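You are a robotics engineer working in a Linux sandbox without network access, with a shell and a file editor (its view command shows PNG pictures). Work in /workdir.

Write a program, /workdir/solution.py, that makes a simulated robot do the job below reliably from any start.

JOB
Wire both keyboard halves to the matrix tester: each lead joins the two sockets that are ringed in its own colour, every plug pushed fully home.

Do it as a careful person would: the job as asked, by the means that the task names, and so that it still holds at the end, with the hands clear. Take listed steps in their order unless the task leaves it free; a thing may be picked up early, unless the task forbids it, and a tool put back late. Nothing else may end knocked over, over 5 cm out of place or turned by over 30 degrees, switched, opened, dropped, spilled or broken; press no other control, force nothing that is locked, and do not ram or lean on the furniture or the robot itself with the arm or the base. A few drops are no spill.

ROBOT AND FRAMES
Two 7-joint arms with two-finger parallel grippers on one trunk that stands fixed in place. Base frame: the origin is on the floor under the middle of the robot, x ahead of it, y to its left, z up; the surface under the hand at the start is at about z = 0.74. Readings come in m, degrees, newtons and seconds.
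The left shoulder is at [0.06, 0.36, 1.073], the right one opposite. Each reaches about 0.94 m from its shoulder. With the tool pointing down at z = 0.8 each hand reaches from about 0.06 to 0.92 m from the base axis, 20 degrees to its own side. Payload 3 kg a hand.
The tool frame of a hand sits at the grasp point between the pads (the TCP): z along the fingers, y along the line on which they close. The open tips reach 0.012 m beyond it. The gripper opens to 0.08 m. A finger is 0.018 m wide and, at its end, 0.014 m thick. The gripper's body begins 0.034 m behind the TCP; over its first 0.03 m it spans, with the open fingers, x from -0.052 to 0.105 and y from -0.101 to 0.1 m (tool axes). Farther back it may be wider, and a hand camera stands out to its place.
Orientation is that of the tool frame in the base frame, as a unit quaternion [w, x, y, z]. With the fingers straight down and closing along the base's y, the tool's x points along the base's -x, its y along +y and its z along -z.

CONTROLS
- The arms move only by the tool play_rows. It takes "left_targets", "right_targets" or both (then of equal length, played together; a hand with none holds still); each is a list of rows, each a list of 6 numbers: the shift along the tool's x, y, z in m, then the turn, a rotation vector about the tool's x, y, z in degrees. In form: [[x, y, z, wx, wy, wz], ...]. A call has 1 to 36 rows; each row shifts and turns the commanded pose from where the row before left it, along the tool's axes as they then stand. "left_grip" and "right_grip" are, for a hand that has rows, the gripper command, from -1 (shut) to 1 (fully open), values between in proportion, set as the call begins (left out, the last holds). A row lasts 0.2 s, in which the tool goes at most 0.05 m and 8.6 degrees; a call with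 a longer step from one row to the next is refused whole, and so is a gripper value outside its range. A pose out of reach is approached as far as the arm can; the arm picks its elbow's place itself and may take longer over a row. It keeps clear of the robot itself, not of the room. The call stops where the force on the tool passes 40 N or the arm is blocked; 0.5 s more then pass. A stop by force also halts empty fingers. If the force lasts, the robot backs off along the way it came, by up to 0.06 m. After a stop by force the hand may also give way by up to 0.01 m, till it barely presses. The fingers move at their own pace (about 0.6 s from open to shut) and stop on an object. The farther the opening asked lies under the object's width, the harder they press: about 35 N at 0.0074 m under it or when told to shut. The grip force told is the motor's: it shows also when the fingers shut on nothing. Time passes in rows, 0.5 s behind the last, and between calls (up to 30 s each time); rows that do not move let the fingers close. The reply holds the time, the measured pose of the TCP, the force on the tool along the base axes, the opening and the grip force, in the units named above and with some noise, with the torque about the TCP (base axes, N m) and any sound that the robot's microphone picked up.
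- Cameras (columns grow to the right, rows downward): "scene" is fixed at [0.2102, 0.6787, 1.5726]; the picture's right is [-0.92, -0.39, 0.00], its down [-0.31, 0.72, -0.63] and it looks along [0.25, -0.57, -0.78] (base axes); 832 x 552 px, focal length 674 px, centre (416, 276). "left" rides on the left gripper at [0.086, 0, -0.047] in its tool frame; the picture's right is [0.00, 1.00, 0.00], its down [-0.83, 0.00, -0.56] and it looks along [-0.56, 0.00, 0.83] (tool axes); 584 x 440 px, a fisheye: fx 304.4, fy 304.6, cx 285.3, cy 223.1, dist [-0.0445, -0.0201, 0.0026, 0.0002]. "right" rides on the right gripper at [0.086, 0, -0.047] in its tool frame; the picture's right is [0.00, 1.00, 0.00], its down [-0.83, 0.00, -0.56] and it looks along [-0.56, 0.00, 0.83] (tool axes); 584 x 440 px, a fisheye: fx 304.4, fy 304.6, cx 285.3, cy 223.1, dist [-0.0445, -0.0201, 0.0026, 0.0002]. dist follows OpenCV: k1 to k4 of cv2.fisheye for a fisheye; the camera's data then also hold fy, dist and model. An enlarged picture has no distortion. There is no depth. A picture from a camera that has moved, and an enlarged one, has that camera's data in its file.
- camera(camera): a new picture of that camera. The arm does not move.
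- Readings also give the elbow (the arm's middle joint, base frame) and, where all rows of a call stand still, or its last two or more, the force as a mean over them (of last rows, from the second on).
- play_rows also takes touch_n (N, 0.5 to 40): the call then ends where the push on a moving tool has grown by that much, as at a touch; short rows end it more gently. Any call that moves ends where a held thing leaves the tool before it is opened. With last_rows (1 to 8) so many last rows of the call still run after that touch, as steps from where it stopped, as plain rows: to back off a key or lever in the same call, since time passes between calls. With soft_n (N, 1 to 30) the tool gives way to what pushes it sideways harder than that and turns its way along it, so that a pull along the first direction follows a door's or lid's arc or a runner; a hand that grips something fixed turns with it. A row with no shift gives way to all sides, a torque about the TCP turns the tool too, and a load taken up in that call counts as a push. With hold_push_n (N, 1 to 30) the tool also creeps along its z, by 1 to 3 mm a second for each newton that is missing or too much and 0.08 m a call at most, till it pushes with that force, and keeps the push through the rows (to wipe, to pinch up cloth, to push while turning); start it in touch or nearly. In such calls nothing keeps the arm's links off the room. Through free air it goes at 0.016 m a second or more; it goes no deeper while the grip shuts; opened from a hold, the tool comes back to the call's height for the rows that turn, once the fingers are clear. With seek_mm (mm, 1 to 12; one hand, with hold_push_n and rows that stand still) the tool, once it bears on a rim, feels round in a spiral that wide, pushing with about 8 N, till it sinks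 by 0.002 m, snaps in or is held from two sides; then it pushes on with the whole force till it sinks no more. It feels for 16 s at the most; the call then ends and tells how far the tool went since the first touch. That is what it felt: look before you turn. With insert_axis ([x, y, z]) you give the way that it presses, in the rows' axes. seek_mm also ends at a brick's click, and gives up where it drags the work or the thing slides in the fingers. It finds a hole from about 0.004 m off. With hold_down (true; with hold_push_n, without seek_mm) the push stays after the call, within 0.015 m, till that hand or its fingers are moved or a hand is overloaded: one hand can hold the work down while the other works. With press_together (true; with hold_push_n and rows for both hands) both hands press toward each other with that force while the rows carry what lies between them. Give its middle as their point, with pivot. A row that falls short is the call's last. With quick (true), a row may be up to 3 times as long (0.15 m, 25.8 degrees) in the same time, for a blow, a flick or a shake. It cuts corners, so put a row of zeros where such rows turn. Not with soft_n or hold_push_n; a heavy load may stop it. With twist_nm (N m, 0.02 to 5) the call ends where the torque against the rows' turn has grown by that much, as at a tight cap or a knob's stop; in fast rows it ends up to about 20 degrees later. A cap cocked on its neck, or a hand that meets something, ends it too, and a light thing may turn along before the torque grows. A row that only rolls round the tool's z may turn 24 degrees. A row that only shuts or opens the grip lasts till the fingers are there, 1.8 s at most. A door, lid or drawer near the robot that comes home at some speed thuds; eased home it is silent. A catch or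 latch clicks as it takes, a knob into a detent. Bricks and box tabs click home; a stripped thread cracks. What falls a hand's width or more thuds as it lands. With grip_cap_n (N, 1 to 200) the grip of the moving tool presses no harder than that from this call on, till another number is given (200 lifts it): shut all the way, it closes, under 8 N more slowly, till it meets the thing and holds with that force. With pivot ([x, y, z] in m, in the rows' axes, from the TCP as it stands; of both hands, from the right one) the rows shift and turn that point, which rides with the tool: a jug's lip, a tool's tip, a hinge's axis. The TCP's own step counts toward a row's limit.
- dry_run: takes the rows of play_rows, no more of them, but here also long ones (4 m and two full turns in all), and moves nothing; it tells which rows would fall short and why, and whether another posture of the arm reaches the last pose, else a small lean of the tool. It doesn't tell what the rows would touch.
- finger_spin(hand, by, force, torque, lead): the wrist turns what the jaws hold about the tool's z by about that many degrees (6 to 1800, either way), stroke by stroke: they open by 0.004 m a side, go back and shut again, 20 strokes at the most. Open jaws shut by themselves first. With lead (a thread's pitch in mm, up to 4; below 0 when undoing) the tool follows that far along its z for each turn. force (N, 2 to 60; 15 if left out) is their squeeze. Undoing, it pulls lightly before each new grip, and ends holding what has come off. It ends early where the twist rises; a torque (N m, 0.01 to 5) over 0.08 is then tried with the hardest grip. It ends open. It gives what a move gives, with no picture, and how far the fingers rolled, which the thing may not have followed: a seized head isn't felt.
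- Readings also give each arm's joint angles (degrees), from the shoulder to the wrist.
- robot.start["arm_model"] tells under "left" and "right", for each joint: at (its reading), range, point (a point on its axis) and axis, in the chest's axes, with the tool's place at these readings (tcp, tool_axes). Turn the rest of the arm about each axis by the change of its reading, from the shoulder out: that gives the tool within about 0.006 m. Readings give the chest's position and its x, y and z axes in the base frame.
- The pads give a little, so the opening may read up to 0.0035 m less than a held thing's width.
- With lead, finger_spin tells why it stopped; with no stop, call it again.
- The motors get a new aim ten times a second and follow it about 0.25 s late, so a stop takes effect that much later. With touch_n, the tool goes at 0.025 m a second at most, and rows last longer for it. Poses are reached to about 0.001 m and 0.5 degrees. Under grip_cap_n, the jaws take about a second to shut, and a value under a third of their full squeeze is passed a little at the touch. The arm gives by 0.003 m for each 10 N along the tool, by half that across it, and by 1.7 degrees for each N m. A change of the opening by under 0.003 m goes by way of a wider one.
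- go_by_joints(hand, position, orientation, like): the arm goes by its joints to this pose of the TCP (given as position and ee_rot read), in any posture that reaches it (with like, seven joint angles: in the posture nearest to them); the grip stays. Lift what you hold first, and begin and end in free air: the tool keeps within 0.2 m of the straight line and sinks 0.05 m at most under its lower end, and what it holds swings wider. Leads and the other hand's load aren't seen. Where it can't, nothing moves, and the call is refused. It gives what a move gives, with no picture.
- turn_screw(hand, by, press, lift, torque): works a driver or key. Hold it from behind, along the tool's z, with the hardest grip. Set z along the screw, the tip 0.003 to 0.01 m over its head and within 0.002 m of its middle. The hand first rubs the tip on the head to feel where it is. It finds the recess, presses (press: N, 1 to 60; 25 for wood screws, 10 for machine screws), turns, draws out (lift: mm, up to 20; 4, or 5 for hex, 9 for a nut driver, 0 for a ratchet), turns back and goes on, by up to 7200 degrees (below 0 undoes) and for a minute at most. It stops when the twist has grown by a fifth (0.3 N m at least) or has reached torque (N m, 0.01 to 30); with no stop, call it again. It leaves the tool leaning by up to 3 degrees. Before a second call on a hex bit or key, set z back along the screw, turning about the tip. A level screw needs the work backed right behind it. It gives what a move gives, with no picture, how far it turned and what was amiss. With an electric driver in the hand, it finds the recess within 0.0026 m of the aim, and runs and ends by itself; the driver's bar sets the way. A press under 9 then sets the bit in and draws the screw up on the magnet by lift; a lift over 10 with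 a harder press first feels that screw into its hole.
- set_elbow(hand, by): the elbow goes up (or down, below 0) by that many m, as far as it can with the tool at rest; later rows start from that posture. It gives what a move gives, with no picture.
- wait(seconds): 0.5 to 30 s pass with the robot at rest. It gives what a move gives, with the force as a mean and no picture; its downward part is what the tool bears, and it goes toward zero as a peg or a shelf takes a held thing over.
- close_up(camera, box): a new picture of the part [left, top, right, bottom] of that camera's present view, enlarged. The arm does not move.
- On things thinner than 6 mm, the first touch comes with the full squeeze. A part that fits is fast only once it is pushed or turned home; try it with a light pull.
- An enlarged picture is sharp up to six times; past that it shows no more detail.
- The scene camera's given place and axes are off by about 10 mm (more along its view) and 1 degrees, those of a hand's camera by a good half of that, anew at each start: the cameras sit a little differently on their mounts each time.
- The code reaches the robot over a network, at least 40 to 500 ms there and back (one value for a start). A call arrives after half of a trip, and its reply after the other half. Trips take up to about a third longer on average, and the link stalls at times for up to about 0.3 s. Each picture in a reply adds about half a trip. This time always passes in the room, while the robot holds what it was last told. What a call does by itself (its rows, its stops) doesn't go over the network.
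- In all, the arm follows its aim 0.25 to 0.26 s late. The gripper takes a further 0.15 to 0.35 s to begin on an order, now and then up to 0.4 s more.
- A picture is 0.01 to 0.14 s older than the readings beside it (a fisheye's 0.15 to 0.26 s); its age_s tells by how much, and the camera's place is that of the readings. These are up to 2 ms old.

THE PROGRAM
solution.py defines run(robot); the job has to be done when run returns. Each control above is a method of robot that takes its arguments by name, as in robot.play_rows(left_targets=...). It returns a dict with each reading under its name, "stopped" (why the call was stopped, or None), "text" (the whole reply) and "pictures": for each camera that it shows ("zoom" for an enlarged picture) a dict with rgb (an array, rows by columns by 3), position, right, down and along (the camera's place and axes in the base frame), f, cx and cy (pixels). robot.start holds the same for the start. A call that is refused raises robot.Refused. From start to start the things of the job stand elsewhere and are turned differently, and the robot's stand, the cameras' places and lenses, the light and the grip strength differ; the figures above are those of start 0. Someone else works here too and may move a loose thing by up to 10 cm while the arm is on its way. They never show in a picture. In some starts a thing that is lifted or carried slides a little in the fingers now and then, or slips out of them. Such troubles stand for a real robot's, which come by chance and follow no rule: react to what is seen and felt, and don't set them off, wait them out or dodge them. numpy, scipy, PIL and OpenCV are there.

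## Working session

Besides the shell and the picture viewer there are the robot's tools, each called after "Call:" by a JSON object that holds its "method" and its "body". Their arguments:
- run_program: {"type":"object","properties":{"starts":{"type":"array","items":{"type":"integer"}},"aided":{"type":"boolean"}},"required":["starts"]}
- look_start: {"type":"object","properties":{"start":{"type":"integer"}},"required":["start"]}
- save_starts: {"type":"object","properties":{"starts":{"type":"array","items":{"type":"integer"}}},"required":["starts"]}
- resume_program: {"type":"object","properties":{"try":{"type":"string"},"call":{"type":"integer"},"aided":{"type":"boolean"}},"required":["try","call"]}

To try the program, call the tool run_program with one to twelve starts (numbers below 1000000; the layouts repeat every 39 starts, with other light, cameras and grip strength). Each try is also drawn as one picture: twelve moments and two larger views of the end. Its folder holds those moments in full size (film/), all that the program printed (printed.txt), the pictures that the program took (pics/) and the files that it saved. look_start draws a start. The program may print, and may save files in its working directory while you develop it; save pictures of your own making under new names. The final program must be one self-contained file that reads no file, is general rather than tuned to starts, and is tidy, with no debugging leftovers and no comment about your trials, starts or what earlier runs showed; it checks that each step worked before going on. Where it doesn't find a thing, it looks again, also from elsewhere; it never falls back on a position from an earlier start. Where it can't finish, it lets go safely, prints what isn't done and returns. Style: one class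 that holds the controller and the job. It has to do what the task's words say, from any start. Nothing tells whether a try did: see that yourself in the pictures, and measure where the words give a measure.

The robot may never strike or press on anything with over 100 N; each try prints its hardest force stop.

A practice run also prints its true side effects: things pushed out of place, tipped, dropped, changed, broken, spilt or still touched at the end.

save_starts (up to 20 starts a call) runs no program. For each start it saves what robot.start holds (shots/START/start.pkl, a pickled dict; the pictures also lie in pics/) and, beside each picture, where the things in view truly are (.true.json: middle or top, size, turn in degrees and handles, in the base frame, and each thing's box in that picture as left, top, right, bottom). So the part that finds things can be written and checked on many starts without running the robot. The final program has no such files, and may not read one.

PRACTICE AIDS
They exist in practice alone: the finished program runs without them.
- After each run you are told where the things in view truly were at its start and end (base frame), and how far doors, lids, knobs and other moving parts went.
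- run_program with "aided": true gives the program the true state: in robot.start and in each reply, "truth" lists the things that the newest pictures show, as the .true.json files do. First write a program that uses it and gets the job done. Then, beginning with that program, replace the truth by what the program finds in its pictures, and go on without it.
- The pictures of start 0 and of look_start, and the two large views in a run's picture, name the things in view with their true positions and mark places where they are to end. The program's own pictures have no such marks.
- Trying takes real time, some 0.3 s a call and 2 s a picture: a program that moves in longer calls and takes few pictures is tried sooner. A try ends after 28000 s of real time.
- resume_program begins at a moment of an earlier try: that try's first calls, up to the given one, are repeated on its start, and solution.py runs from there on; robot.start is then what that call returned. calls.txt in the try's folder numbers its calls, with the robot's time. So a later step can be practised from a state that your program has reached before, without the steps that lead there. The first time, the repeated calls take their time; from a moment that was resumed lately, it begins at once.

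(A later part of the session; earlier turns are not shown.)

```bash
cd /workdir && for s in 0 2 6 8 11 12 15 16; do echo "== $s"; grep -E "STOP|!!|END|> unplug" runs/011_start$s/log.txt | grep -vE "push on the|touch" | cut -c1-230; grep "seat_gap" runs/011_start$s/log.txt | awk '{printf "%.1f ", $3*1000}'; echo; done
```

```text
== 0
  #43 t=86/154 l 11 rows (0.6187 0.3546 0.7524 96.0 0.0 0.0) err [ 0.1 -1.7  3.4] F [0.2, 0.2, 0.3] w 0.0195 j3=-10 ey=0.32 ch_n=3 STOP row 11 (left hand): the force on the tool changed by as much as was asked; the commanded  
  #64 t=129/224 l 10 rows (0.5243 -0.1070 0.7524 -90.2 0.0 0.0) err [-1.6  0.6  3. ] F [-0.4, -0.1, 0.3] w 0.0189 j3=22 ey=0.21 ch_n=3 STOP row 10 (left hand): the force on the tool changed by as much as was asked; the commanded  
  #82 t=162/268 l 11 rows (0.5648 0.3575 0.7523 94.1 0.1 -0.2) err [0.8 0.2 3.7] F [-0.6, -0.2, -0.4] w 0.0195 j3=-6 ey=0.34 ch_n=3 STOP row 10 (left hand): the force on the tool changed by as much as was asked; the commanded  
  #103 t=205/334 l 10 rows (0.4612 0.2092 0.7525 104.4 0.0 0.2) err [-0.3 -2.3  2.8] F [-1.0, -0.7, 0.2] w 0.0193 j3=-12 ey=0.24 ch_n=3 STOP row 10 (left hand): the force on the tool changed by as much as was asked; the commanded 
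  #123 t=238/379 l 10 rows (0.5151 -0.0080 0.7525 -90.2 0.0 0.0) err [0.6 0.8 3.4] F [0.3, -0.6, 0.5] w 0.0184 j3=8 ey=0.22 ch_n=3 STOP row 10 (left hand): the force on the tool changed by as much as was asked; the commanded  
  #146 t=283/447 l 11 rows (0.5055 -0.0298 0.7524 -94.0 0.2 -0.2) err [-0.5 -0.3  3.5] F [-0.9, -0.2, 0.5] w 0.0188 j3=16 ey=0.23 ch_n=3 STOP row 11 (left hand): the force on the tool changed by as much as was asked; the commanded
  #164 t=313/489 l 10 rows (0.4305 0.0577 0.7523 -84.6 0.0 0.0) err [ 0.5 -0.3  2.6] F [0.7, -0.1, 0.3] w 0.0192 j3=10 ey=0.25 ch_n=3 STOP row 10 (left hand): the force on the tool changed by as much as was asked; the commanded  
  #184 t=356/550 l 11 rows (0.4468 0.0346 0.7524 -112.4 0.2 -0.1) err [ 0.5 -2.2  3.5] F [-0.4, 0.3, 0.1] w 0.0185 j3=14 ey=0.25 ch_n=3 STOP row 11 (left hand): the force on the tool changed by as much as was asked; the commanded 
  #204 t=394/609 r 11 rows (0.5345 -0.5256 0.7524 -102.7 0.0 0.0) err [-0.8 -2.1  3.7] F [0.3, -0.2, 0.3] w 0.0191 j3=-12 ey=-0.39 ch_n=3 STOP row 10 (right hand): the force on the tool passed its limit at 40 N (the readings are f
  #224 t=436/671 r 11 rows (0.5161 -0.0321 0.7525 91.6 -0.1 -0.1) err [2.4 0.8 3.3] F [0.6, 0.0, -0.3] w 0.0189 j3=18 ey=-0.27 ch_n=3 STOP row 10 (right hand): the force on the tool changed by as much as was asked; the commanded 
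  #243 t=469/715 r 10 rows (0.5382 -0.4065 0.7525 -102.6 -0.0 -0.4) err [4.  0.7 2.2] F [-0.4, 0.0, 0.6] w 0.0184 j3=-7 ey=-0.36 ch_n=3 STOP row 9 (right hand): the force on the tool changed by as much as was asked; the commanded 
  #252 t=493/759 r 8 rows (0.6456 -0.1439 0.7848 -0.5 -0.2 0.1) err [-3.1  0.4  0.4] F [-0.8, -0.8, -0.4] w 0.0109 j3=-27 ey=-0.19 ch_n=8 STOP row 6 (right hand): the force on the tool changed by as much as was asked; the commande
  #270 t=521/794 r 9 rows (0.5497 -0.4133 0.7524 -82.6 -0.1 -0.2) err [-0.1  1.8  1.5] F [0.0, -0.5, 0.1] w 0.0196 j3=-11 ey=-0.34 ch_n=3 STOP row 9 (right hand): the force on the tool changed by as much as was asked; the commande
  #289 t=552/837 r 10 rows (0.4900 -0.4799 0.7524 -82.7 0.0 0.0) err [ 0.2 -0.3  2.7] F [-0.1, 0.2, 0.6] w 0.0197 j3=-6 ey=-0.39 ch_n=3 STOP row 10 (right hand): the force on the tool changed by as much as was asked; the commanded
  #298 t=575/877 r 8 rows (0.6445 -0.1793 0.7837 -0.3 0.0 -0.5) err [-5.   0.8 -0.3] F [-0.8, -1.2, 0.5] w 0.0106 j3=-25 ey=-0.21 ch_n=8 STOP row 6 (right hand): the force on the tool changed by as much as was asked; the commanded
  #303 t=581/890 r 8 rows (0.6445 -0.1807 0.7837 -0.1 0.0 -0.2) err [-4.1 -0.1 -0.5] F [-0.4, 1.3, 0.8] w 0.0106 j3=-24 ey=-0.21 ch_n=8 STOP row 7 (right hand): the force on the tool changed by as much as was asked; the commanded 
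  #320 t=608/926 r 9 rows (0.4681 -0.4249 0.7523 -104.0 0.2 0.0) err [-0.8  1.4  1. ] F [-1.0, 0.0, 0.3] w 0.0191 j3=-6 ey=-0.36 ch_n=3 STOP row 9 (right hand): the force on the tool passed its limit at 40 N (the readings are from
  #327 t=620/952 r 8 rows (0.6456 -0.3302 0.7838 -0.2 -1.3 -0.0) err [-3.4  0.2  0. ] F [-1.4, -1.0, 1.5] w 0.0105 j3=1 ey=-0.35 ch_n=8 STOP row 7 (right hand): the force on the tool changed by as much as was asked; the commanded 
  #331 t=625/964 r 8 rows (0.6452 -0.3301 0.7835 -0.2 -0.8 0.2) err [-3.9  0.7  0.5] F [-1.3, -0.2, 1.0] w 0.0105 j3=1 ey=-0.35 ch_n=8 STOP row 6 (right hand): the force on the tool changed by as much as was asked; the commanded  
  #347 t=650/1002 r 10 rows (0.4088 -0.3911 0.7523 -93.9 0.1 -0.1) err [ 1.4 -0.9  2.9] F [0.1, -0.2, -0.2] w 0.0194 j3=-0 ey=-0.38 ch_n=3 STOP row 10 (right hand): the force on the tool changed by as much as was asked; the comman
  #367 t=693/1076 r 10 rows (0.4416 -0.3388 0.7525 -111.2 -0.1 0.1) err [-1.7  0.7  3.2] F [-1.0, -0.2, 0.5] w 0.0188 j3=-4 ey=-0.32 ch_n=3 STOP row 10 (right hand): the force on the tool changed by as much as was asked; the comma
END real 1142
0.6 0.2 0.2 0.2 -0.2 0.0 -0.2 -0.2 0.0 0.2 -0.2 -0.2 0.4 0.2 0.2 -0.2 
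== 2
  #37 t=75/149 r 11 rows (0.5337 -0.0032 0.7523 105.8 0.3 0.0) err [ 0.1 -0.5  3.7] F [-0.4, -0.3, 0.2] w 0.0185 j3=14 ey=-0.25 ch_n=3 STOP row 11 (right hand): the force on the tool changed by as much as was asked; the commanded 
  #57 t=118/212 r 11 rows (0.5098 -0.2364 0.7524 -95.9 0.1 0.1) err [ 2.6 -1.7  3.8] F [0.5, 0.5, -0.3] w 0.0194 j3=-7 ey=-0.28 ch_n=3 STOP row 9 (right hand): the force on the tool changed by as much as was asked; the commanded  
  #58 t=119/213 r 1 rows (0.5089 -0.2365 0.7527 -95.9 0.2 -0.1) err [-0.9 -0.1  0.3] F [0.3, -0.5, -0.5] w 0.014 j3=-7 ey=-0.28 grip=-1 STOP row 1 (right hand): the force on the tool passed its limit at 40 N (the readings are from
!! pick the fingers did not close on one plug (0.014 m)
  #67 t=137/232 r 10 rows (0.5102 -0.2350 0.7525 -97.5 -0.1 0.1) err [0.8 0.5 3.4] F [-0.4, -0.5, 0.2] w 0.0188 j3=-6 ey=-0.28 ch_n=3 STOP row 10 (right hand): the force on the tool changed by as much as was asked; the commanded 
  #74 t=149/258 r 8 rows (0.6456 -0.1946 0.7796 0.7 9.0 0.5) err [-4.   1.9 -1.2] F [-0.3, 3.1, -1.7] w 0.0106 j3=1 ey=-0.29 ch_n=8 STOP row 6 (right hand): the force on the tool changed by as much as was asked; the commanded  
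  #97 t=190/309 l 11 rows (0.5525 0.1069 0.7524 -102.6 0.1 0.1) err [ 0.8 -1.4  3.5] F [0.2, 0.4, -0.3] w 0.0185 j3=12 ey=0.29 ch_n=3 STOP row 10 (left hand): the force on the tool changed by as much as was asked; the commanded  
  #118 t=234/373 l 11 rows (0.5467 0.3838 0.7523 86.4 -0.0 0.2) err [-1.8  0.8  4.1] F [0.0, 0.7, 0.2] w 0.0185 j3=-9 ey=0.34 ch_n=3 STOP row 11 (left hand): the force on the tool changed by as much as was asked; the commanded  
  #135 t=268/418 l 10 rows (0.5125 0.3261 0.7525 108.7 0.0 0.2) err [2.2 2.3 2.2] F [0.0, -0.1, -0.1] w 0.0194 j3=-7 ey=0.32 ch_n=3 STOP row 10 (left hand): the force on the tool changed by as much as was asked; the commanded  
  #157 t=315/495 l 10 rows (0.5020 0.4419 0.7523 97.3 0.1 0.1) err [-0.2 -0.8  2.3] F [0.0, 0.0, 0.7] w 0.019 j3=-10 ey=0.36 ch_n=3 STOP row 10 (left hand): the force on the tool changed by as much as was asked; the commanded  
  #166 t=329/521 l 8 rows (0.6491 0.3297 0.7835 0.5 1.0 -0.0) err [ 0.1 -0.3  0. ] F [-0.3, -0.4, 0.1] w 0.0107 j3=-1 ey=0.34 ch_n=8 STOP row 7 (left hand): the force on the tool changed by as much as was asked; the commanded p 
  #186 t=362/565 l 10 rows (0.4369 0.0837 0.7524 -87.0 0.1 -0.1) err [0.1 0.1 2.8] F [-0.3, 0.0, 0.0] w 0.0186 j3=10 ey=0.26 ch_n=3 STOP row 10 (left hand): the force on the tool changed by as much as was asked; the commanded  
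  #207 t=405/639 l 11 rows (0.4983 0.3912 0.7523 85.8 0.0 -0.2) err [-1.4 -0.2  3.4] F [0.3, 0.6, -0.2] w 0.0192 j3=-7 ey=0.34 ch_n=3 STOP row 10 (left hand): the force on the tool changed by as much as was asked; the commanded  
  #216 t=418/668 l 8 rows (0.6465 0.3661 0.7847 0.1 -0.5 0.2) err [-3.3  0.  -0.2] F [0.2, 0.4, -0.7] w 0.0106 j3=-1 ey=0.36 ch_n=8 STOP row 5 (left hand): the force on the tool changed by as much as was asked; the commanded p 
  #233 t=445/709 l 10 rows (0.4695 0.1529 0.7523 -84.2 -0.2 0.0) err [-0.  -0.4  3.2] F [-0.9, 0.0, 2.4] w 0.0193 j3=7 ey=0.29 ch_n=3 STOP row 10 (left hand): the force on the tool changed by as much as was asked; the commanded  
  #254 t=488/769 l 10 rows (0.4381 0.3001 0.7523 112.7 0.1 0.1) err [-0.   4.1  2.8] F [0.0, 0.2, 0.1] w 0.0194 j3=-6 ey=0.30 ch_n=3 STOP row 10 (left hand): the force on the tool changed by as much as was asked; the commanded  
  #261 t=501/795 l 8 rows (0.6457 0.2927 0.7835 0.7 -0.6 -0.1) err [-4.1 -2.   0.6] F [-0.5, 0.1, -0.1] w 0.0108 j3=-6 ey=0.31 ch_n=8 STOP row 7 (left hand): the force on the tool changed by as much as was asked; the commanded p 
  #279 t=534/838 r 11 rows (0.5407 -0.3660 0.7522 -98.3 0.0 0.0) err [-0.4 -1.4  3.6] F [-0.4, -0.5, 0.1] w 0.0187 j3=-6 ey=-0.34 ch_n=3 STOP row 10 (right hand): the force on the tool changed by as much as was asked; the commande
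  #300 t=581/903 r 10 rows (0.5273 -0.3054 0.7522 -84.2 0.2 -0.0) err [-1.1 -0.3  1.9] F [1.3, 0.0, 0.2] w 0.0192 j3=-6 ey=-0.31 ch_n=3 STOP row 10 (right hand): the force on the tool changed by as much as was asked; the commanded
  #309 t=594/929 r 8 rows (0.6436 -0.2664 0.7834 -0.1 -0.0 0.1) err [-3.4  1.  -0.8] F [0.0, -0.3, 0.4] w 0.0105 j3=3 ey=-0.33 ch_n=8 STOP row 7 (right hand): the force on the tool changed by as much as was asked; the commanded  
  #316 t=602/946 r 8 rows (0.6432 -0.2669 0.7834 0.6 -0.2 0.1) err [-4.3  0.3 -1. ] F [-0.2, 0.0, 1.1] w 0.0105 j3=3 ey=-0.33 ch_n=8 STOP row 6 (right hand): the force on the tool changed by as much as was asked; the commanded  
  #334 t=632/992 r 10 rows (0.4594 -0.3809 0.7526 -84.6 0.1 0.4) err [-0.9 -0.9  2.4] F [-0.5, -0.8, 0.0] w 0.0191 j3=-1 ey=-0.36 ch_n=3 STOP row 10 (right hand): the force on the tool changed by as much as was asked; the commande
  #355 t=678/1071 r 10 rows (0.4968 -0.3363 0.7522 -96.2 0.2 0.0) err [-0.3  1.4  2.6] F [-0.4, 0.1, -0.8] w 0.0187 j3=-6 ey=-0.33 ch_n=3 STOP row 10 (right hand): the force on the tool changed by as much as was asked; the command
  #373 t=711/1133 r 10 rows (0.4882 0.0234 0.7525 96.3 0.0 0.2) err [-3.6 -3.2  2.7] F [-0.6, 0.0, 0.1] w 0.0191 j3=19 ey=-0.24 ch_n=3 STOP row 9 (right hand): the force on the tool changed by as much as was asked; the commanded  
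  #380 t=731/1182 r 8 rows (0.6456 -0.0082 0.7789 -0.1 10.0 0.1) err [-6.9  0.9  0.3] F [0.6, 0.4, 0.3] w 0.0106 j3=3 ey=-0.22 ch_n=8 STOP row 5 (right hand): the force on the tool changed by as much as was asked; the commanded  
  #384 t=737/1196 r 9 rows (0.6463 -0.0082 0.7790 0.2 10.9 0.1) err [-5.7  0.1 -0.8] F [1.0, 0.5, -0.8] w 0.0106 j3=2 ey=-0.22 ch_n=8 STOP row 6 (right hand): the force on the tool changed by as much as was asked; the commanded  
  #390 t=744/1213 r 8 rows (0.6474 -0.0084 0.7813 0.2 11.6 -0.1) err [-6.3  0.2 -3.8] F [-1.6, 0.6, -0.9] w 0.0106 j3=1 ey=-0.22 ch_n=8 STOP row 6 (right hand): the force on the tool changed by as much as was asked; the commanded 
  #417 t=786/1284 r 9 rows (0.4648 -0.2484 0.7524 -103.8 -0.1 0.1) err [ 0.7 -1.5  1.4] F [0.0, -0.8, 1.4] w 0.0188 j3=-10 ey=-0.27 ch_n=3 STOP row 9 (right hand): the force on the tool passed its limit at 40 N (the readings are f
  #425 t=799/1311 r 8 rows (0.6438 -0.1573 0.7841 0.1 -0.9 -0.3) err [-3.7  1.  -0.5] F [-0.8, -1.0, 1.0] w 0.0107 j3=-3 ey=-0.27 ch_n=8 STOP row 7 (right hand): the force on the tool changed by as much as was asked; the commanded
END real 1359
0.0 0.0 0.4 -0.2 0.2 0.2 0.2 0.2 -0.2 -0.2 0.0 -0.4 0.4 0.2 0.2 0.2 
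== 6
  #37 t=77/135 r 10 rows (0.5385 -0.3105 0.7522 -74.4 -0.1 -0.1) err [-3.1 -1.5  2.4] F [0.0, 0.0, 0.3] w 0.019 j3=-4 ey=-0.32 ch_n=3 STOP row 10 (right hand): the force on the tool changed by as much as was asked; the commanded 
  #60 t=125/211 r 11 rows (0.4974 -0.2802 0.7523 -100.1 -0.2 0.1) err [-0.2  2.3  3.3] F [-0.8, 0.1, -0.1] w 0.019 j3=-4 ey=-0.31 ch_n=3 STOP row 10 (right hand): the force on the tool changed by as much as was asked; the commande
  #89 t=181/293 l 11 rows (0.6072 -0.0051 0.7561 -89.9 -0.2 9.9) err [-0.8  0.9  3.5] F [-0.4, 0.3, -0.1] w 0.0184 j3=12 ey=0.24 ch_n=3 STOP row 10 (left hand): the force on the tool changed by as much as was asked; the commanded 
  #109 t=226/353 l 9 rows (0.4592 -0.0264 0.7524 -106.0 -0.2 -0.1) err [0.8 1.2 1.5] F [0.3, -1.1, 0.0] w 0.0185 j3=16 ey=0.23 ch_n=3 STOP row 8 (left hand): the force on the tool changed by as much as was asked; the commanded p 
  #118 t=240/380 l 8 rows (0.6464 0.0579 0.7793 -0.0 10.0 0.0) err [-3.8  0.7  0.2] F [3.3, 0.1, -2.0] w 0.011 j3=-5 ey=0.22 ch_n=8 STOP row 7 (left hand): the force on the tool changed by as much as was asked; the commanded p 
  #136 t=274/427 l 11 rows (0.5329 0.0649 0.7523 -82.6 -0.2 0.0) err [-2.4  1.1  3.4] F [-0.5, 0.1, 0.1] w 0.0185 j3=10 ey=0.26 ch_n=3 STOP row 10 (left hand): the force on the tool changed by as much as was asked; the commanded  
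  #157 t=320/493 l 10 rows (0.4799 0.0347 0.7524 -100.0 -0.1 -0.1) err [0.1 1.3 2.9] F [-0.5, 0.6, 1.1] w 0.0186 j3=14 ey=0.26 ch_n=3 STOP row 9 (left hand): the force on the tool changed by as much as was asked; the commanded p 
  #165 t=333/515 l 8 rows (0.6393 0.1293 0.7823 -0.2 9.1 0.2) err [-4.6 -0.6  0.6] F [-0.8, 0.2, 0.3] w 0.0107 j3=-4 ey=0.25 ch_n=8 STOP row 7 (left hand): the force on the tool changed by as much as was asked; the commanded p 
  #181 t=361/553 l 10 rows (0.4116 0.1335 0.7523 -106.0 -0.1 -0.1) err [-0.   0.7  2.4] F [-0.5, 1.0, 0.4] w 0.0193 j3=6 ey=0.27 ch_n=3 STOP row 10 (left hand): the force on the tool changed by as much as was asked; the commanded 
  #204 t=410/628 l 10 rows (0.4923 0.0632 0.7526 -97.5 -0.1 -0.4) err [ 1.  -0.7  2.9] F [-0.5, -0.2, 0.4] w 0.019 j3=14 ey=0.27 ch_n=3 STOP row 10 (left hand): the force on the tool changed by as much as was asked; the commanded 
  #224 t=444/677 l 10 rows (0.4869 0.2794 0.7524 71.7 -0.1 0.1) err [-0.4  0.5  3.1] F [-0.3, -0.2, -0.4] w 0.0187 j3=-3 ey=0.31 ch_n=3 STOP row 10 (left hand): the force on the tool changed by as much as was asked; the commanded 
  #244 t=487/738 l 10 rows (0.4575 0.0057 0.7524 -112.4 -0.3 -0.1) err [ 0.7 -0.7  2.7] F [0.9, -0.2, 0.0] w 0.0186 j3=19 ey=0.25 ch_n=3 STOP row 10 (left hand): the force on the tool changed by as much as was asked; the commanded
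  #274 t=541/817 r 10 rows (0.6500 -0.4511 0.7524 -88.4 0.1 0.1) err [0.4 1.5 3.2] F [-0.1, 0.9, -0.6] w 0.0189 j3=-10 ey=-0.37 ch_n=3 STOP row 10 (right hand): the force on the tool changed by as much as was asked; the commanded 
  #285 t=567/865 r 8 rows (0.6476 -0.0943 0.7799 0.1 9.4 0.3) err [-5.8 -0.7 -3.4] F [0.2, 0.5, -0.5] w 0.0109 j3=-22 ey=-0.18 ch_n=8 STOP row 6 (right hand): the force on the tool changed by as much as was asked; the commanded  
  #303 t=599/905 r 10 rows (0.4703 -0.3404 0.7526 -107.6 -0.2 -0.0) err [-1.8  1.5  2.5] F [-0.3, -0.2, 0.6] w 0.0191 j3=-3 ey=-0.33 ch_n=3 STOP row 10 (right hand): the force on the tool passed its limit at 40 N (the readings are
  #309 t=610/929 r 9 rows (0.6473 -0.3160 0.7793 0.2 11.1 0.1) err [-4.5  1.2 -0.7] F [-0.1, 0.3, -0.9] w 0.0108 j3=2 ey=-0.35 ch_n=8 STOP row 7 (right hand): the force on the tool changed by as much as was asked; the commanded  
< truncated lines 75-124 >
...h_n=3 STOP row 10 (right hand): the force on the tool changed by as much as was asked; the comman
  #265 t=526/830 r 11 rows (0.5730 -0.3180 0.7523 -105.8 0.0 -0.2) err [ 0.9 -0.9  3.7] F [0.5, 1.3, -0.9] w 0.0197 j3=-14 ey=-0.29 ch_n=3 STOP row 11 (right hand): the force on the tool changed by as much as was asked; the comman
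  #283 t=558/874 r 11 rows (0.6330 -0.5268 0.7525 -87.7 -0.2 0.2) err [ 0.2 -1.5  3.4] F [0.5, 0.1, -0.3] w 0.019 j3=-14 ey=-0.39 ch_n=3 STOP row 11 (right hand): the force on the tool changed by as much as was asked; the commande
  #304 t=602/945 r 10 rows (0.5973 -0.4370 0.7524 -95.8 -0.2 -0.0) err [0.9 0.3 2.9] F [-0.6, -0.2, -0.3] w 0.0194 j3=-14 ey=-0.34 ch_n=3 STOP row 10 (right hand): the force on the tool changed by as much as was asked; the command
  #311 t=613/968 r 8 rows (0.7441 -0.3303 0.7833 0.2 0.8 0.3) err [-5.2  1.1 -0. ] F [0.3, 0.3, 1.1] w 0.0111 j3=0 ey=-0.35 ch_n=8 STOP row 5 (right hand): the force on the tool changed by as much as was asked; the commanded  
  #328 t=639/1005 r 9 rows (0.5273 -0.0923 0.7524 88.5 -0.2 -0.1) err [0.8 0.5 1.2] F [0.1, 0.2, -0.3] w 0.0191 j3=13 ey=-0.29 ch_n=3 STOP row 9 (right hand): the force on the tool changed by as much as was asked; the commanded  
  #347 t=679/1070 r 10 rows (0.5413 -0.3341 0.7521 -112.6 -0.2 -0.0) err [-1.   0.9  1.7] F [-0.4, -0.4, -0.3] w 0.0197 j3=-8 ey=-0.32 ch_n=3 STOP row 10 (right hand): the force on the tool changed by as much as was asked; the com
END real 1135
-0.4 -0.4 0.0 -0.4 0.2 0.2 0.2 0.2 0.0 0.0 0.0 0.2 -0.2 -0.2 -0.6 -0.4 
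== 12
  #37 t=73/148 r 10 rows (0.6156 -0.1337 0.7559 101.5 0.1 -9.0) err [-2.3  0.2  2.2] F [0.0, -0.3, 0.1] w 0.019 j3=9 ey=-0.30 ch_n=3 STOP row 10 (right hand): the force on the tool changed by as much as was asked; the commanded 
  #58 t=119/216 r 10 rows (0.4501 -0.1342 0.7525 107.4 -0.2 -0.1) err [-0.5 -3.5  1.8] F [0.5, -0.8, 0.6] w 0.0187 j3=10 ey=-0.29 ch_n=3 STOP row 10 (right hand): the force on the tool changed by as much as was asked; the commande
  #84 t=166/288 l 10 rows (0.6098 0.3563 0.7522 88.5 0.1 -0.1) err [-1.3  1.4  2.6] F [0.7, 1.0, -0.1] w 0.0185 j3=-9 ey=0.32 ch_n=3 STOP row 10 (left hand): the force on the tool changed by as much as was asked; the commanded  
  #105 t=210/351 l 10 rows (0.5730 -0.0395 0.7545 -74.0 0.1 5.8) err [-0.2  0.1  2.6] F [0.3, -0.1, 0.8] w 0.0187 j3=15 ey=0.23 ch_n=3 STOP row 10 (left hand): the force on the tool changed by as much as was asked; the commanded  
  #123 t=242/396 l 11 rows (0.5235 -0.0074 0.7526 -95.9 -0.1 0.2) err [0.4 1.5 3.1] F [-0.2, 0.5, 1.0] w 0.0186 j3=19 ey=0.25 ch_n=3 STOP row 10 (left hand): the force on the tool changed by as much as was asked; the commanded  
  #145 t=288/472 l 10 rows (0.5623 -0.1080 0.7524 -77.7 0.2 0.1) err [ 0.8 -2.   2.1] F [0.5, 0.1, 0.6] w 0.0186 j3=19 ey=0.21 ch_n=3 STOP row 10 (left hand): the force on the tool changed by as much as was asked; the commanded  
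  #165 t=322/521 l 11 rows (0.5012 0.3223 0.7524 76.0 0.3 0.0) err [-2.5  1.   3.1] F [-0.2, -0.5, 0.2] w 0.0191 j3=-3 ey=0.33 ch_n=3 STOP row 11 (left hand): the force on the tool passed its limit at 40 N (the readings are from 
  #187 t=366/590 l 10 rows (0.4473 -0.0349 0.7525 -116.0 0.1 0.1) err [ 0.2 -1.   2.7] F [0.3, -0.1, -0.2] w 0.0189 j3=17 ey=0.23 ch_n=3 STOP row 10 (left hand): the force on the tool changed by as much as was asked; the commanded
  #206 t=400/647 l 10 rows (0.4089 0.0828 0.7524 -102.3 -0.2 -0.0) err [-0.9 -0.1  2.6] F [-0.2, 0.3, -0.1] w 0.0192 j3=7 ey=0.25 ch_n=3 STOP row 10 (left hand): the force on the tool changed by as much as was asked; the commanded
  #227 t=446/713 l 11 rows (0.4645 0.0277 0.7522 -102.7 0.2 0.0) err [ 0.9 -0.9  2.6] F [-0.4, -0.9, 0.4] w 0.0194 j3=14 ey=0.25 ch_n=3 STOP row 11 (left hand): the force on the tool changed by as much as was asked; the commanded 
  #248 t=484/766 r 11 rows (0.6215 -0.5341 0.7522 -72.6 0.2 -0.0) err [1.2 0.1 2.9] F [0.0, -0.5, -0.7] w 0.0189 j3=-13 ey=-0.39 ch_n=3 STOP row 11 (right hand): the force on the tool changed by as much as was asked; the commanded
  #268 t=527/830 r 12 rows (0.5230 -0.0330 0.7523 85.8 0.2 -0.1) err [-1.8 -1.2  4.3] F [-0.4, -0.1, 0.2] w 0.0187 j3=21 ey=-0.28 ch_n=3 STOP row 12 (right hand): the force on the tool changed by as much as was asked; the commande
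  #288 t=562/877 r 10 rows (0.4882 -0.0897 0.7524 98.2 -0.2 -0.3) err [-1.6  0.7  1.7] F [-0.1, 0.4, 0.6] w 0.0185 j3=15 ey=-0.28 ch_n=3 STOP row 10 (right hand): the force on the tool changed by as much as was asked; the commande
  #306 t=603/943 r 10 rows (0.5163 -0.4415 0.7524 -86.0 0.1 -0.2) err [ 0.9 -1.1  1.9] F [0.5, 0.3, 0.6] w 0.0186 j3=-6 ey=-0.37 ch_n=3 STOP row 10 (right hand): the force on the tool changed by as much as was asked; the commanded
  #323 t=633/992 r 10 rows (0.4235 -0.2097 0.7523 100.0 0.0 0.2) err [-0.8 -0.7  2.4] F [-0.1, 0.3, -0.2] w 0.0188 j3=4 ey=-0.31 ch_n=3 STOP row 10 (right hand): the force on the tool changed by as much as was asked; the commanded
  #341 t=673/1060 r 11 rows (0.4404 -0.3381 0.7523 -111.3 0.0 0.0) err [-0.7 -0.2  2.8] F [-0.5, 1.0, 1.3] w 0.019 j3=-4 ey=-0.32 ch_n=3 STOP row 11 (right hand): the force on the tool passed its limit at 40 N (the readings are fr
END real 1129
0.0 -0.2 -0.2 -0.2 -0.4 -0.4 -0.4 -0.4 0.0 0.0 -0.2 0.0 0.0 -0.2 -0.4 -0.4 
== 15
  #38 t=85/144 r 10 rows (0.3767 0.0039 0.7523 103.9 0.0 0.2) err [-1.2  0.   2. ] F [-0.7, -0.1, 0.2] w 0.0192 j3=8 ey=-0.21 ch_n=3 STOP row 10 (right hand): the force on the tool changed by as much as was asked; the commanded 
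  #46 t=109/188 r 8 rows (0.4975 -0.0941 0.7801 -0.1 9.8 0.0) err [-4.2  0.7 -1.3] F [0.3, 0.0, -3.1] w 0.011 j3=-14 ey=-0.21 ch_n=8 STOP row 6 (right hand): the force on the tool changed by as much as was asked; the commanded  
  #64 t=142/232 r 12 rows (0.4481 -0.3641 0.7554 -70.0 0.0 6.2) err [0.1 0.1 4.5] F [-0.3, 0.7, -1.0] w 0.0186 j3=10 ey=-0.35 ch_n=3 STOP row 12 (right hand): the force on the tool passed its limit at 40 N (the readings are fro 
  #85 t=191/289 l 11 rows (0.4752 0.0045 0.7561 -91.5 -0.1 9.8) err [-0.8  1.1  2.4] F [0.5, -0.2, -0.1] w 0.0185 j3=2 ey=0.22 ch_n=3 STOP row 11 (left hand): the force on the tool changed by as much as was asked; the commanded  
  #105 t=241/351 l 10 rows (0.3706 0.0145 0.7526 -89.8 0.2 -0.1) err [-0.9  0.1  2.1] F [-0.3, -0.2, 0.1] w 0.0193 j3=7 ey=0.22 ch_n=3 STOP row 10 (left hand): the force on the tool changed by as much as was asked; the commanded  
  #127 t=288/412 l 12 rows (0.4146 0.3739 0.7524 95.3 0.1 -0.1) err [1.4 0.2 5. ] F [0.2, 0.5, 0.1] w 0.0195 j3=-0 ey=0.36 ch_n=3 STOP row 12 (left hand): the force on the tool changed by as much as was asked; the commanded  
  #148 t=338/482 l 11 rows (0.3115 -0.0277 0.7527 -102.3 -0.0 0.2) err [-0.3 -1.9  3.8] F [0.1, 0.4, 0.2] w 0.0192 j3=8 ey=0.20 ch_n=3 STOP row 11 (left hand): the force on the tool changed by as much as was asked; the commanded  
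  #166 t=376/532 l 10 rows (0.3209 0.0816 0.7524 -80.1 0.2 -0.3) err [ 0.9 -0.2  2.1] F [0.6, 0.2, 0.0] w 0.0184 j3=2 ey=0.23 ch_n=3 STOP row 10 (left hand): the force on the tool changed by as much as was asked; the commanded  
  #188 t=427/610 l 11 rows (0.3089 0.0057 0.7523 -110.0 0.1 -0.1) err [ 0.1 -1.1  2.6] F [-0.1, -0.2, 0.0] w 0.0187 j3=7 ey=0.21 ch_n=3 STOP row 11 (left hand): the force on the tool changed by as much as was asked; the commanded 
  #205 t=464/662 l 11 rows (0.2349 0.0009 0.7524 -90.2 0.2 0.3) err [-0.1 -0.2  3.1] F [-0.4, -0.1, 0.1] w 0.0186 j3=2 ey=0.19 ch_n=3 STOP row 11 (left hand): the force on the tool changed by as much as was asked; the commanded  
  #226 t=515/727 l 10 rows (0.2836 0.0890 0.7523 -118.8 -0.1 0.1) err [1.1 0.4 1.7] F [-0.1, 0.5, -0.1] w 0.0193 j3=-0 ey=0.22 ch_n=3 STOP row 10 (left hand): the force on the tool changed by as much as was asked; the commanded  
  #244 t=556/778 r 11 rows (0.4866 -0.4830 0.7524 -89.8 0.2 -0.0) err [ 1.2 -0.1  2.7] F [-0.8, 0.7, 0.6] w 0.0194 j3=-13 ey=-0.37 ch_n=3 STOP row 11 (right hand): the force on the tool changed by as much as was asked; the command
  #264 t=605/841 r 13 rows (0.2759 -0.0263 0.7523 110.2 -0.0 0.0) err [2.  0.  5.9] F [0.3, -0.4, -0.6] w 0.0189 j3=5 ey=-0.21 ch_n=3 STOP row 13 (right hand): the force on the tool changed by as much as was asked; the commanded 
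  #282 t=644/893 r 11 rows (0.3179 -0.1006 0.7526 98.8 0.2 -0.0) err [-0.9  1.   3.1] F [0.3, -0.4, 0.4] w 0.0192 j3=1 ey=-0.23 ch_n=3 STOP row 11 (right hand): the force on the tool changed by as much as was asked; the commanded 
  #290 t=669/940 r 8 rows (0.4946 -0.2797 0.7833 -0.2 -1.0 0.1) err [-4.9  0.4  0.9] F [-0.2, -0.6, 1.1] w 0.0111 j3=17 ey=-0.37 ch_n=8 STOP row 7 (right hand): the force on the tool changed by as much as was asked; the commanded 
  #307 t=702/981 r 11 rows (0.3344 -0.0279 0.7522 99.8 -0.0 -0.2) err [-0.3 -0.6  3. ] F [-0.1, 0.3, 0.6] w 0.0187 j3=5 ey=-0.22 ch_n=3 STOP row 11 (right hand): the force on the tool changed by as much as was asked; the commanded
  #308 t=704/983 r 1 rows (0.3340 -0.0279 0.7527 99.8 0.0 0.2) err [-0.4  0.   0.5] F [0.6, 0.2, 0.5] w 0.0163 j3=6 ey=-0.22 grip=-1 STOP row 1 (right hand): the force on the tool passed its limit at 40 N (the readings are from 
!! pick the fingers did not close on one plug (0.0163 m)
  #317 t=725/1003 r 10 rows (0.3326 -0.0274 0.7524 101.8 -0.1 0.2) err [-0.5 -0.2  2.2] F [-0.6, -0.1, -0.1] w 0.0184 j3=6 ey=-0.22 ch_n=3 STOP row 10 (right hand): the force on the tool changed by as much as was asked; the comman
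  #337 t=764/1062 r 11 rows (0.2796 -0.0996 0.7521 82.1 0.0 0.0) err [0.8 1.1 2.5] F [0.0, -0.5, 0.5] w 0.0189 j3=-0 ey=-0.22 ch_n=3 STOP row 11 (right hand): the force on the tool changed by as much as was asked; the commanded 
  #360 t=817/1157 r 11 rows (0.2911 0.0183 0.7525 112.4 -0.1 0.1) err [-0.2  1.5  2.8] F [-0.7, -0.3, 0.2] w 0.019 j3=8 ey=-0.20 ch_n=3 STOP row 11 (right hand): the force on the tool changed by as much as was asked; the commanded
END real 1218
0.0 0.2 0.2 0.2 0.2 0.2 0.2 0.6 0.6 0.6 0.4 0.6 0.2 0.4 0.0 0.0 
== 16
  #37 t=73/148 r 11 rows (0.7125 -0.0233 0.7588 82.4 0.1 -8.8) err [-2.8  3.9  6.8] F [-0.5, 0.8, 0.0] w 0.0193 j3=13 ey=-0.25 ch_n=3 STOP row 9 (right hand): the force on the tool changed by as much as was asked; the commanded  
  #55 t=113/216 r 10 rows (0.5741 -0.3274 0.7524 -112.3 -0.2 0.1) err [-0.  -2.4  2.6] F [-0.2, 0.5, 0.3] w 0.0193 j3=-10 ey=-0.31 ch_n=3 STOP row 9 (right hand): the force on the tool changed by as much as was asked; the commande
  #78 t=158/284 l 11 rows (0.6448 0.1634 0.7558 106.0 0.1 -0.1) err [2.6 0.1 7.5] F [-0.1, 0.3, 0.1] w 0.0195 j3=-19 ey=0.21 ch_n=3 STOP row 9 (left hand): the force on the tool changed by as much as was asked; the commanded p 
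  #100 t=205/354 l 11 rows (0.6345 0.3522 0.7524 85.9 -0.2 -0.0) err [ 0.6 -0.   3.9] F [0.6, 0.3, 0.3] w 0.0184 j3=-18 ey=0.29 ch_n=3 STOP row 11 (left hand): the force on the tool changed by as much as was asked; the commanded  
  #122 t=242/405 l 9 rows (0.6620 0.0108 0.7524 -92.3 -0.1 -0.1) err [1.8 1.3 1. ] F [-0.1, 0.9, 1.2] w 0.0188 j3=12 ey=0.24 ch_n=3 STOP row 9 (left hand): the force on the tool changed by as much as was asked; the commanded p 
  #142 t=285/474 l 11 rows (0.5820 -0.0964 0.7530 -118.3 5.1 0.0) err [-1.2 -0.1  3.9] F [-1.5, 0.7, 0.0] w 0.0193 j3=30 ey=0.24 ch_n=3 STOP row 11 (left hand): the force on the tool changed by as much as was asked; the commanded 
  #147 t=295/495 l 3 rows (0.7404 0.0078 0.7814 0.1 11.4 0.1) err [-1.9 -1.1  0.7] F [0.2, -0.5, -1.1] w 0.0107 j3=2 ey=0.22 ch_n=7 STOP row 3 (left hand): the force on the tool changed by as much as was asked; the commanded p 
  #148 t=297/498 l 10 rows (0.7460 0.0080 0.7818 0.1 11.4 0.1) err [-5.   0.3  0.7] F [0.0, 0.3, -0.6] w 0.0107 j3=2 ey=0.22 ch_n=8 STOP row 7 (left hand): the force on the tool changed by as much as was asked; the commanded p 
  #173 t=336/555 l 10 rows (0.6200 -0.0157 0.7525 -72.3 -0.0 0.3) err [-1.8 -1.6  2. ] F [0.0, -0.5, -0.2] w 0.0185 j3=16 ey=0.24 ch_n=3 STOP row 10 (left hand): the force on the tool changed by as much as was asked; the commanded
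  #182 t=359/605 l 8 rows (0.7446 0.2652 0.7840 0.2 0.2 0.2) err [-1.2 -0.9 -0.9] F [0.0, 0.2, -0.9] w 0.0105 j3=11 ey=0.35 ch_n=8 STOP row 6 (left hand): the force on the tool changed by as much as was asked; the commanded p 
  #189 t=367/622 l 8 rows (0.7449 0.2657 0.7841 0.2 -0.2 -0.1) err [-1.5 -0.8  0.1] F [-0.3, 0.5, 1.0] w 0.0105 j3=11 ey=0.36 ch_n=8 STOP row 6 (left hand): the force on the tool changed by as much as was asked; the commanded p 
  #205 t=394/659 l 10 rows (0.5941 0.0160 0.7524 -97.7 0.2 0.1) err [0.1 2.  2.1] F [0.2, -0.8, -0.5] w 0.0188 j3=16 ey=0.26 ch_n=3 STOP row 10 (left hand): the force on the tool changed by as much as was asked; the commanded  
  #225 t=428/714 l 10 rows (0.5868 0.3045 0.7537 90.1 10.2 -0.2) err [-1.3 -1.   2.6] F [0.7, 0.8, -0.7] w 0.0187 j3=-18 ey=0.27 ch_n=3 STOP row 10 (left hand): the force on the tool changed by as much as was asked; the commanded 
  #246 t=474/778 l 10 rows (0.5590 0.2128 0.7524 107.2 -0.2 -0.1) err [1.1 0.1 2.9] F [0.4, 0.5, -0.6] w 0.0187 j3=-17 ey=0.24 ch_n=3 STOP row 10 (left hand): the force on the tool changed by as much as was asked; the commanded  
  #265 t=512/830 r 10 rows (0.6529 -0.1132 0.7523 89.9 -0.2 -0.0) err [0.4 1.5 3.2] F [-0.1, 0.3, 0.7] w 0.0185 j3=17 ey=-0.31 ch_n=3 STOP row 10 (right hand): the force on the tool changed by as much as was asked; the commanded 
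  #283 t=552/888 r 10 rows (0.5589 -0.3848 0.7524 -111.8 -0.0 0.2) err [-0.7 -2.3  2.2] F [0.6, -0.1, 0.2] w 0.0186 j3=-8 ey=-0.34 ch_n=3 STOP row 10 (right hand): the force on the tool changed by as much as was asked; the command
  #301 t=584/939 r 10 rows (0.6746 -0.5196 0.7523 -74.0 -0.1 0.1) err [0.1 0.5 2.7] F [0.3, 1.0, -0.2] w 0.0185 j3=-6 ey=-0.41 ch_n=3 STOP row 10 (right hand): the force on the tool changed by as much as was asked; the commanded 
  #320 t=626/1006 r 10 rows (0.5700 -0.4272 0.7523 -104.4 0.3 0.0) err [-1.4 -2.7  2.8] F [0.5, -1.1, -0.2] w 0.0192 j3=-19 ey=-0.32 ch_n=3 STOP row 10 (right hand): the force on the tool changed by as much as was asked; the comma
  #338 t=658/1060 r 10 rows (0.5112 -0.1524 0.7525 88.3 0.3 0.0) err [0.7 1.7 3.1] F [0.3, -0.6, 0.1] w 0.0189 j3=8 ey=-0.29 ch_n=3 STOP row 10 (right hand): the force on the tool changed by as much as was asked; the commanded 
  #357 t=698/1141 r 12 rows (0.5324 -0.3299 0.7525 -118.2 0.2 0.1) err [-1.3 -0.6  5.7] F [-0.3, 0.1, 0.2] w 0.0191 j3=-13 ey=-0.30 ch_n=3 STOP row 12 (right hand): the force on the tool changed by as much as was asked; the comman
END real 1211
0.0 0.2 0.2 0.2 0.2 0.0 0.0 -0.2 -0.6 -0.6 -0.6 -0.6 0.2 0.4 0.8 0.0 
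```

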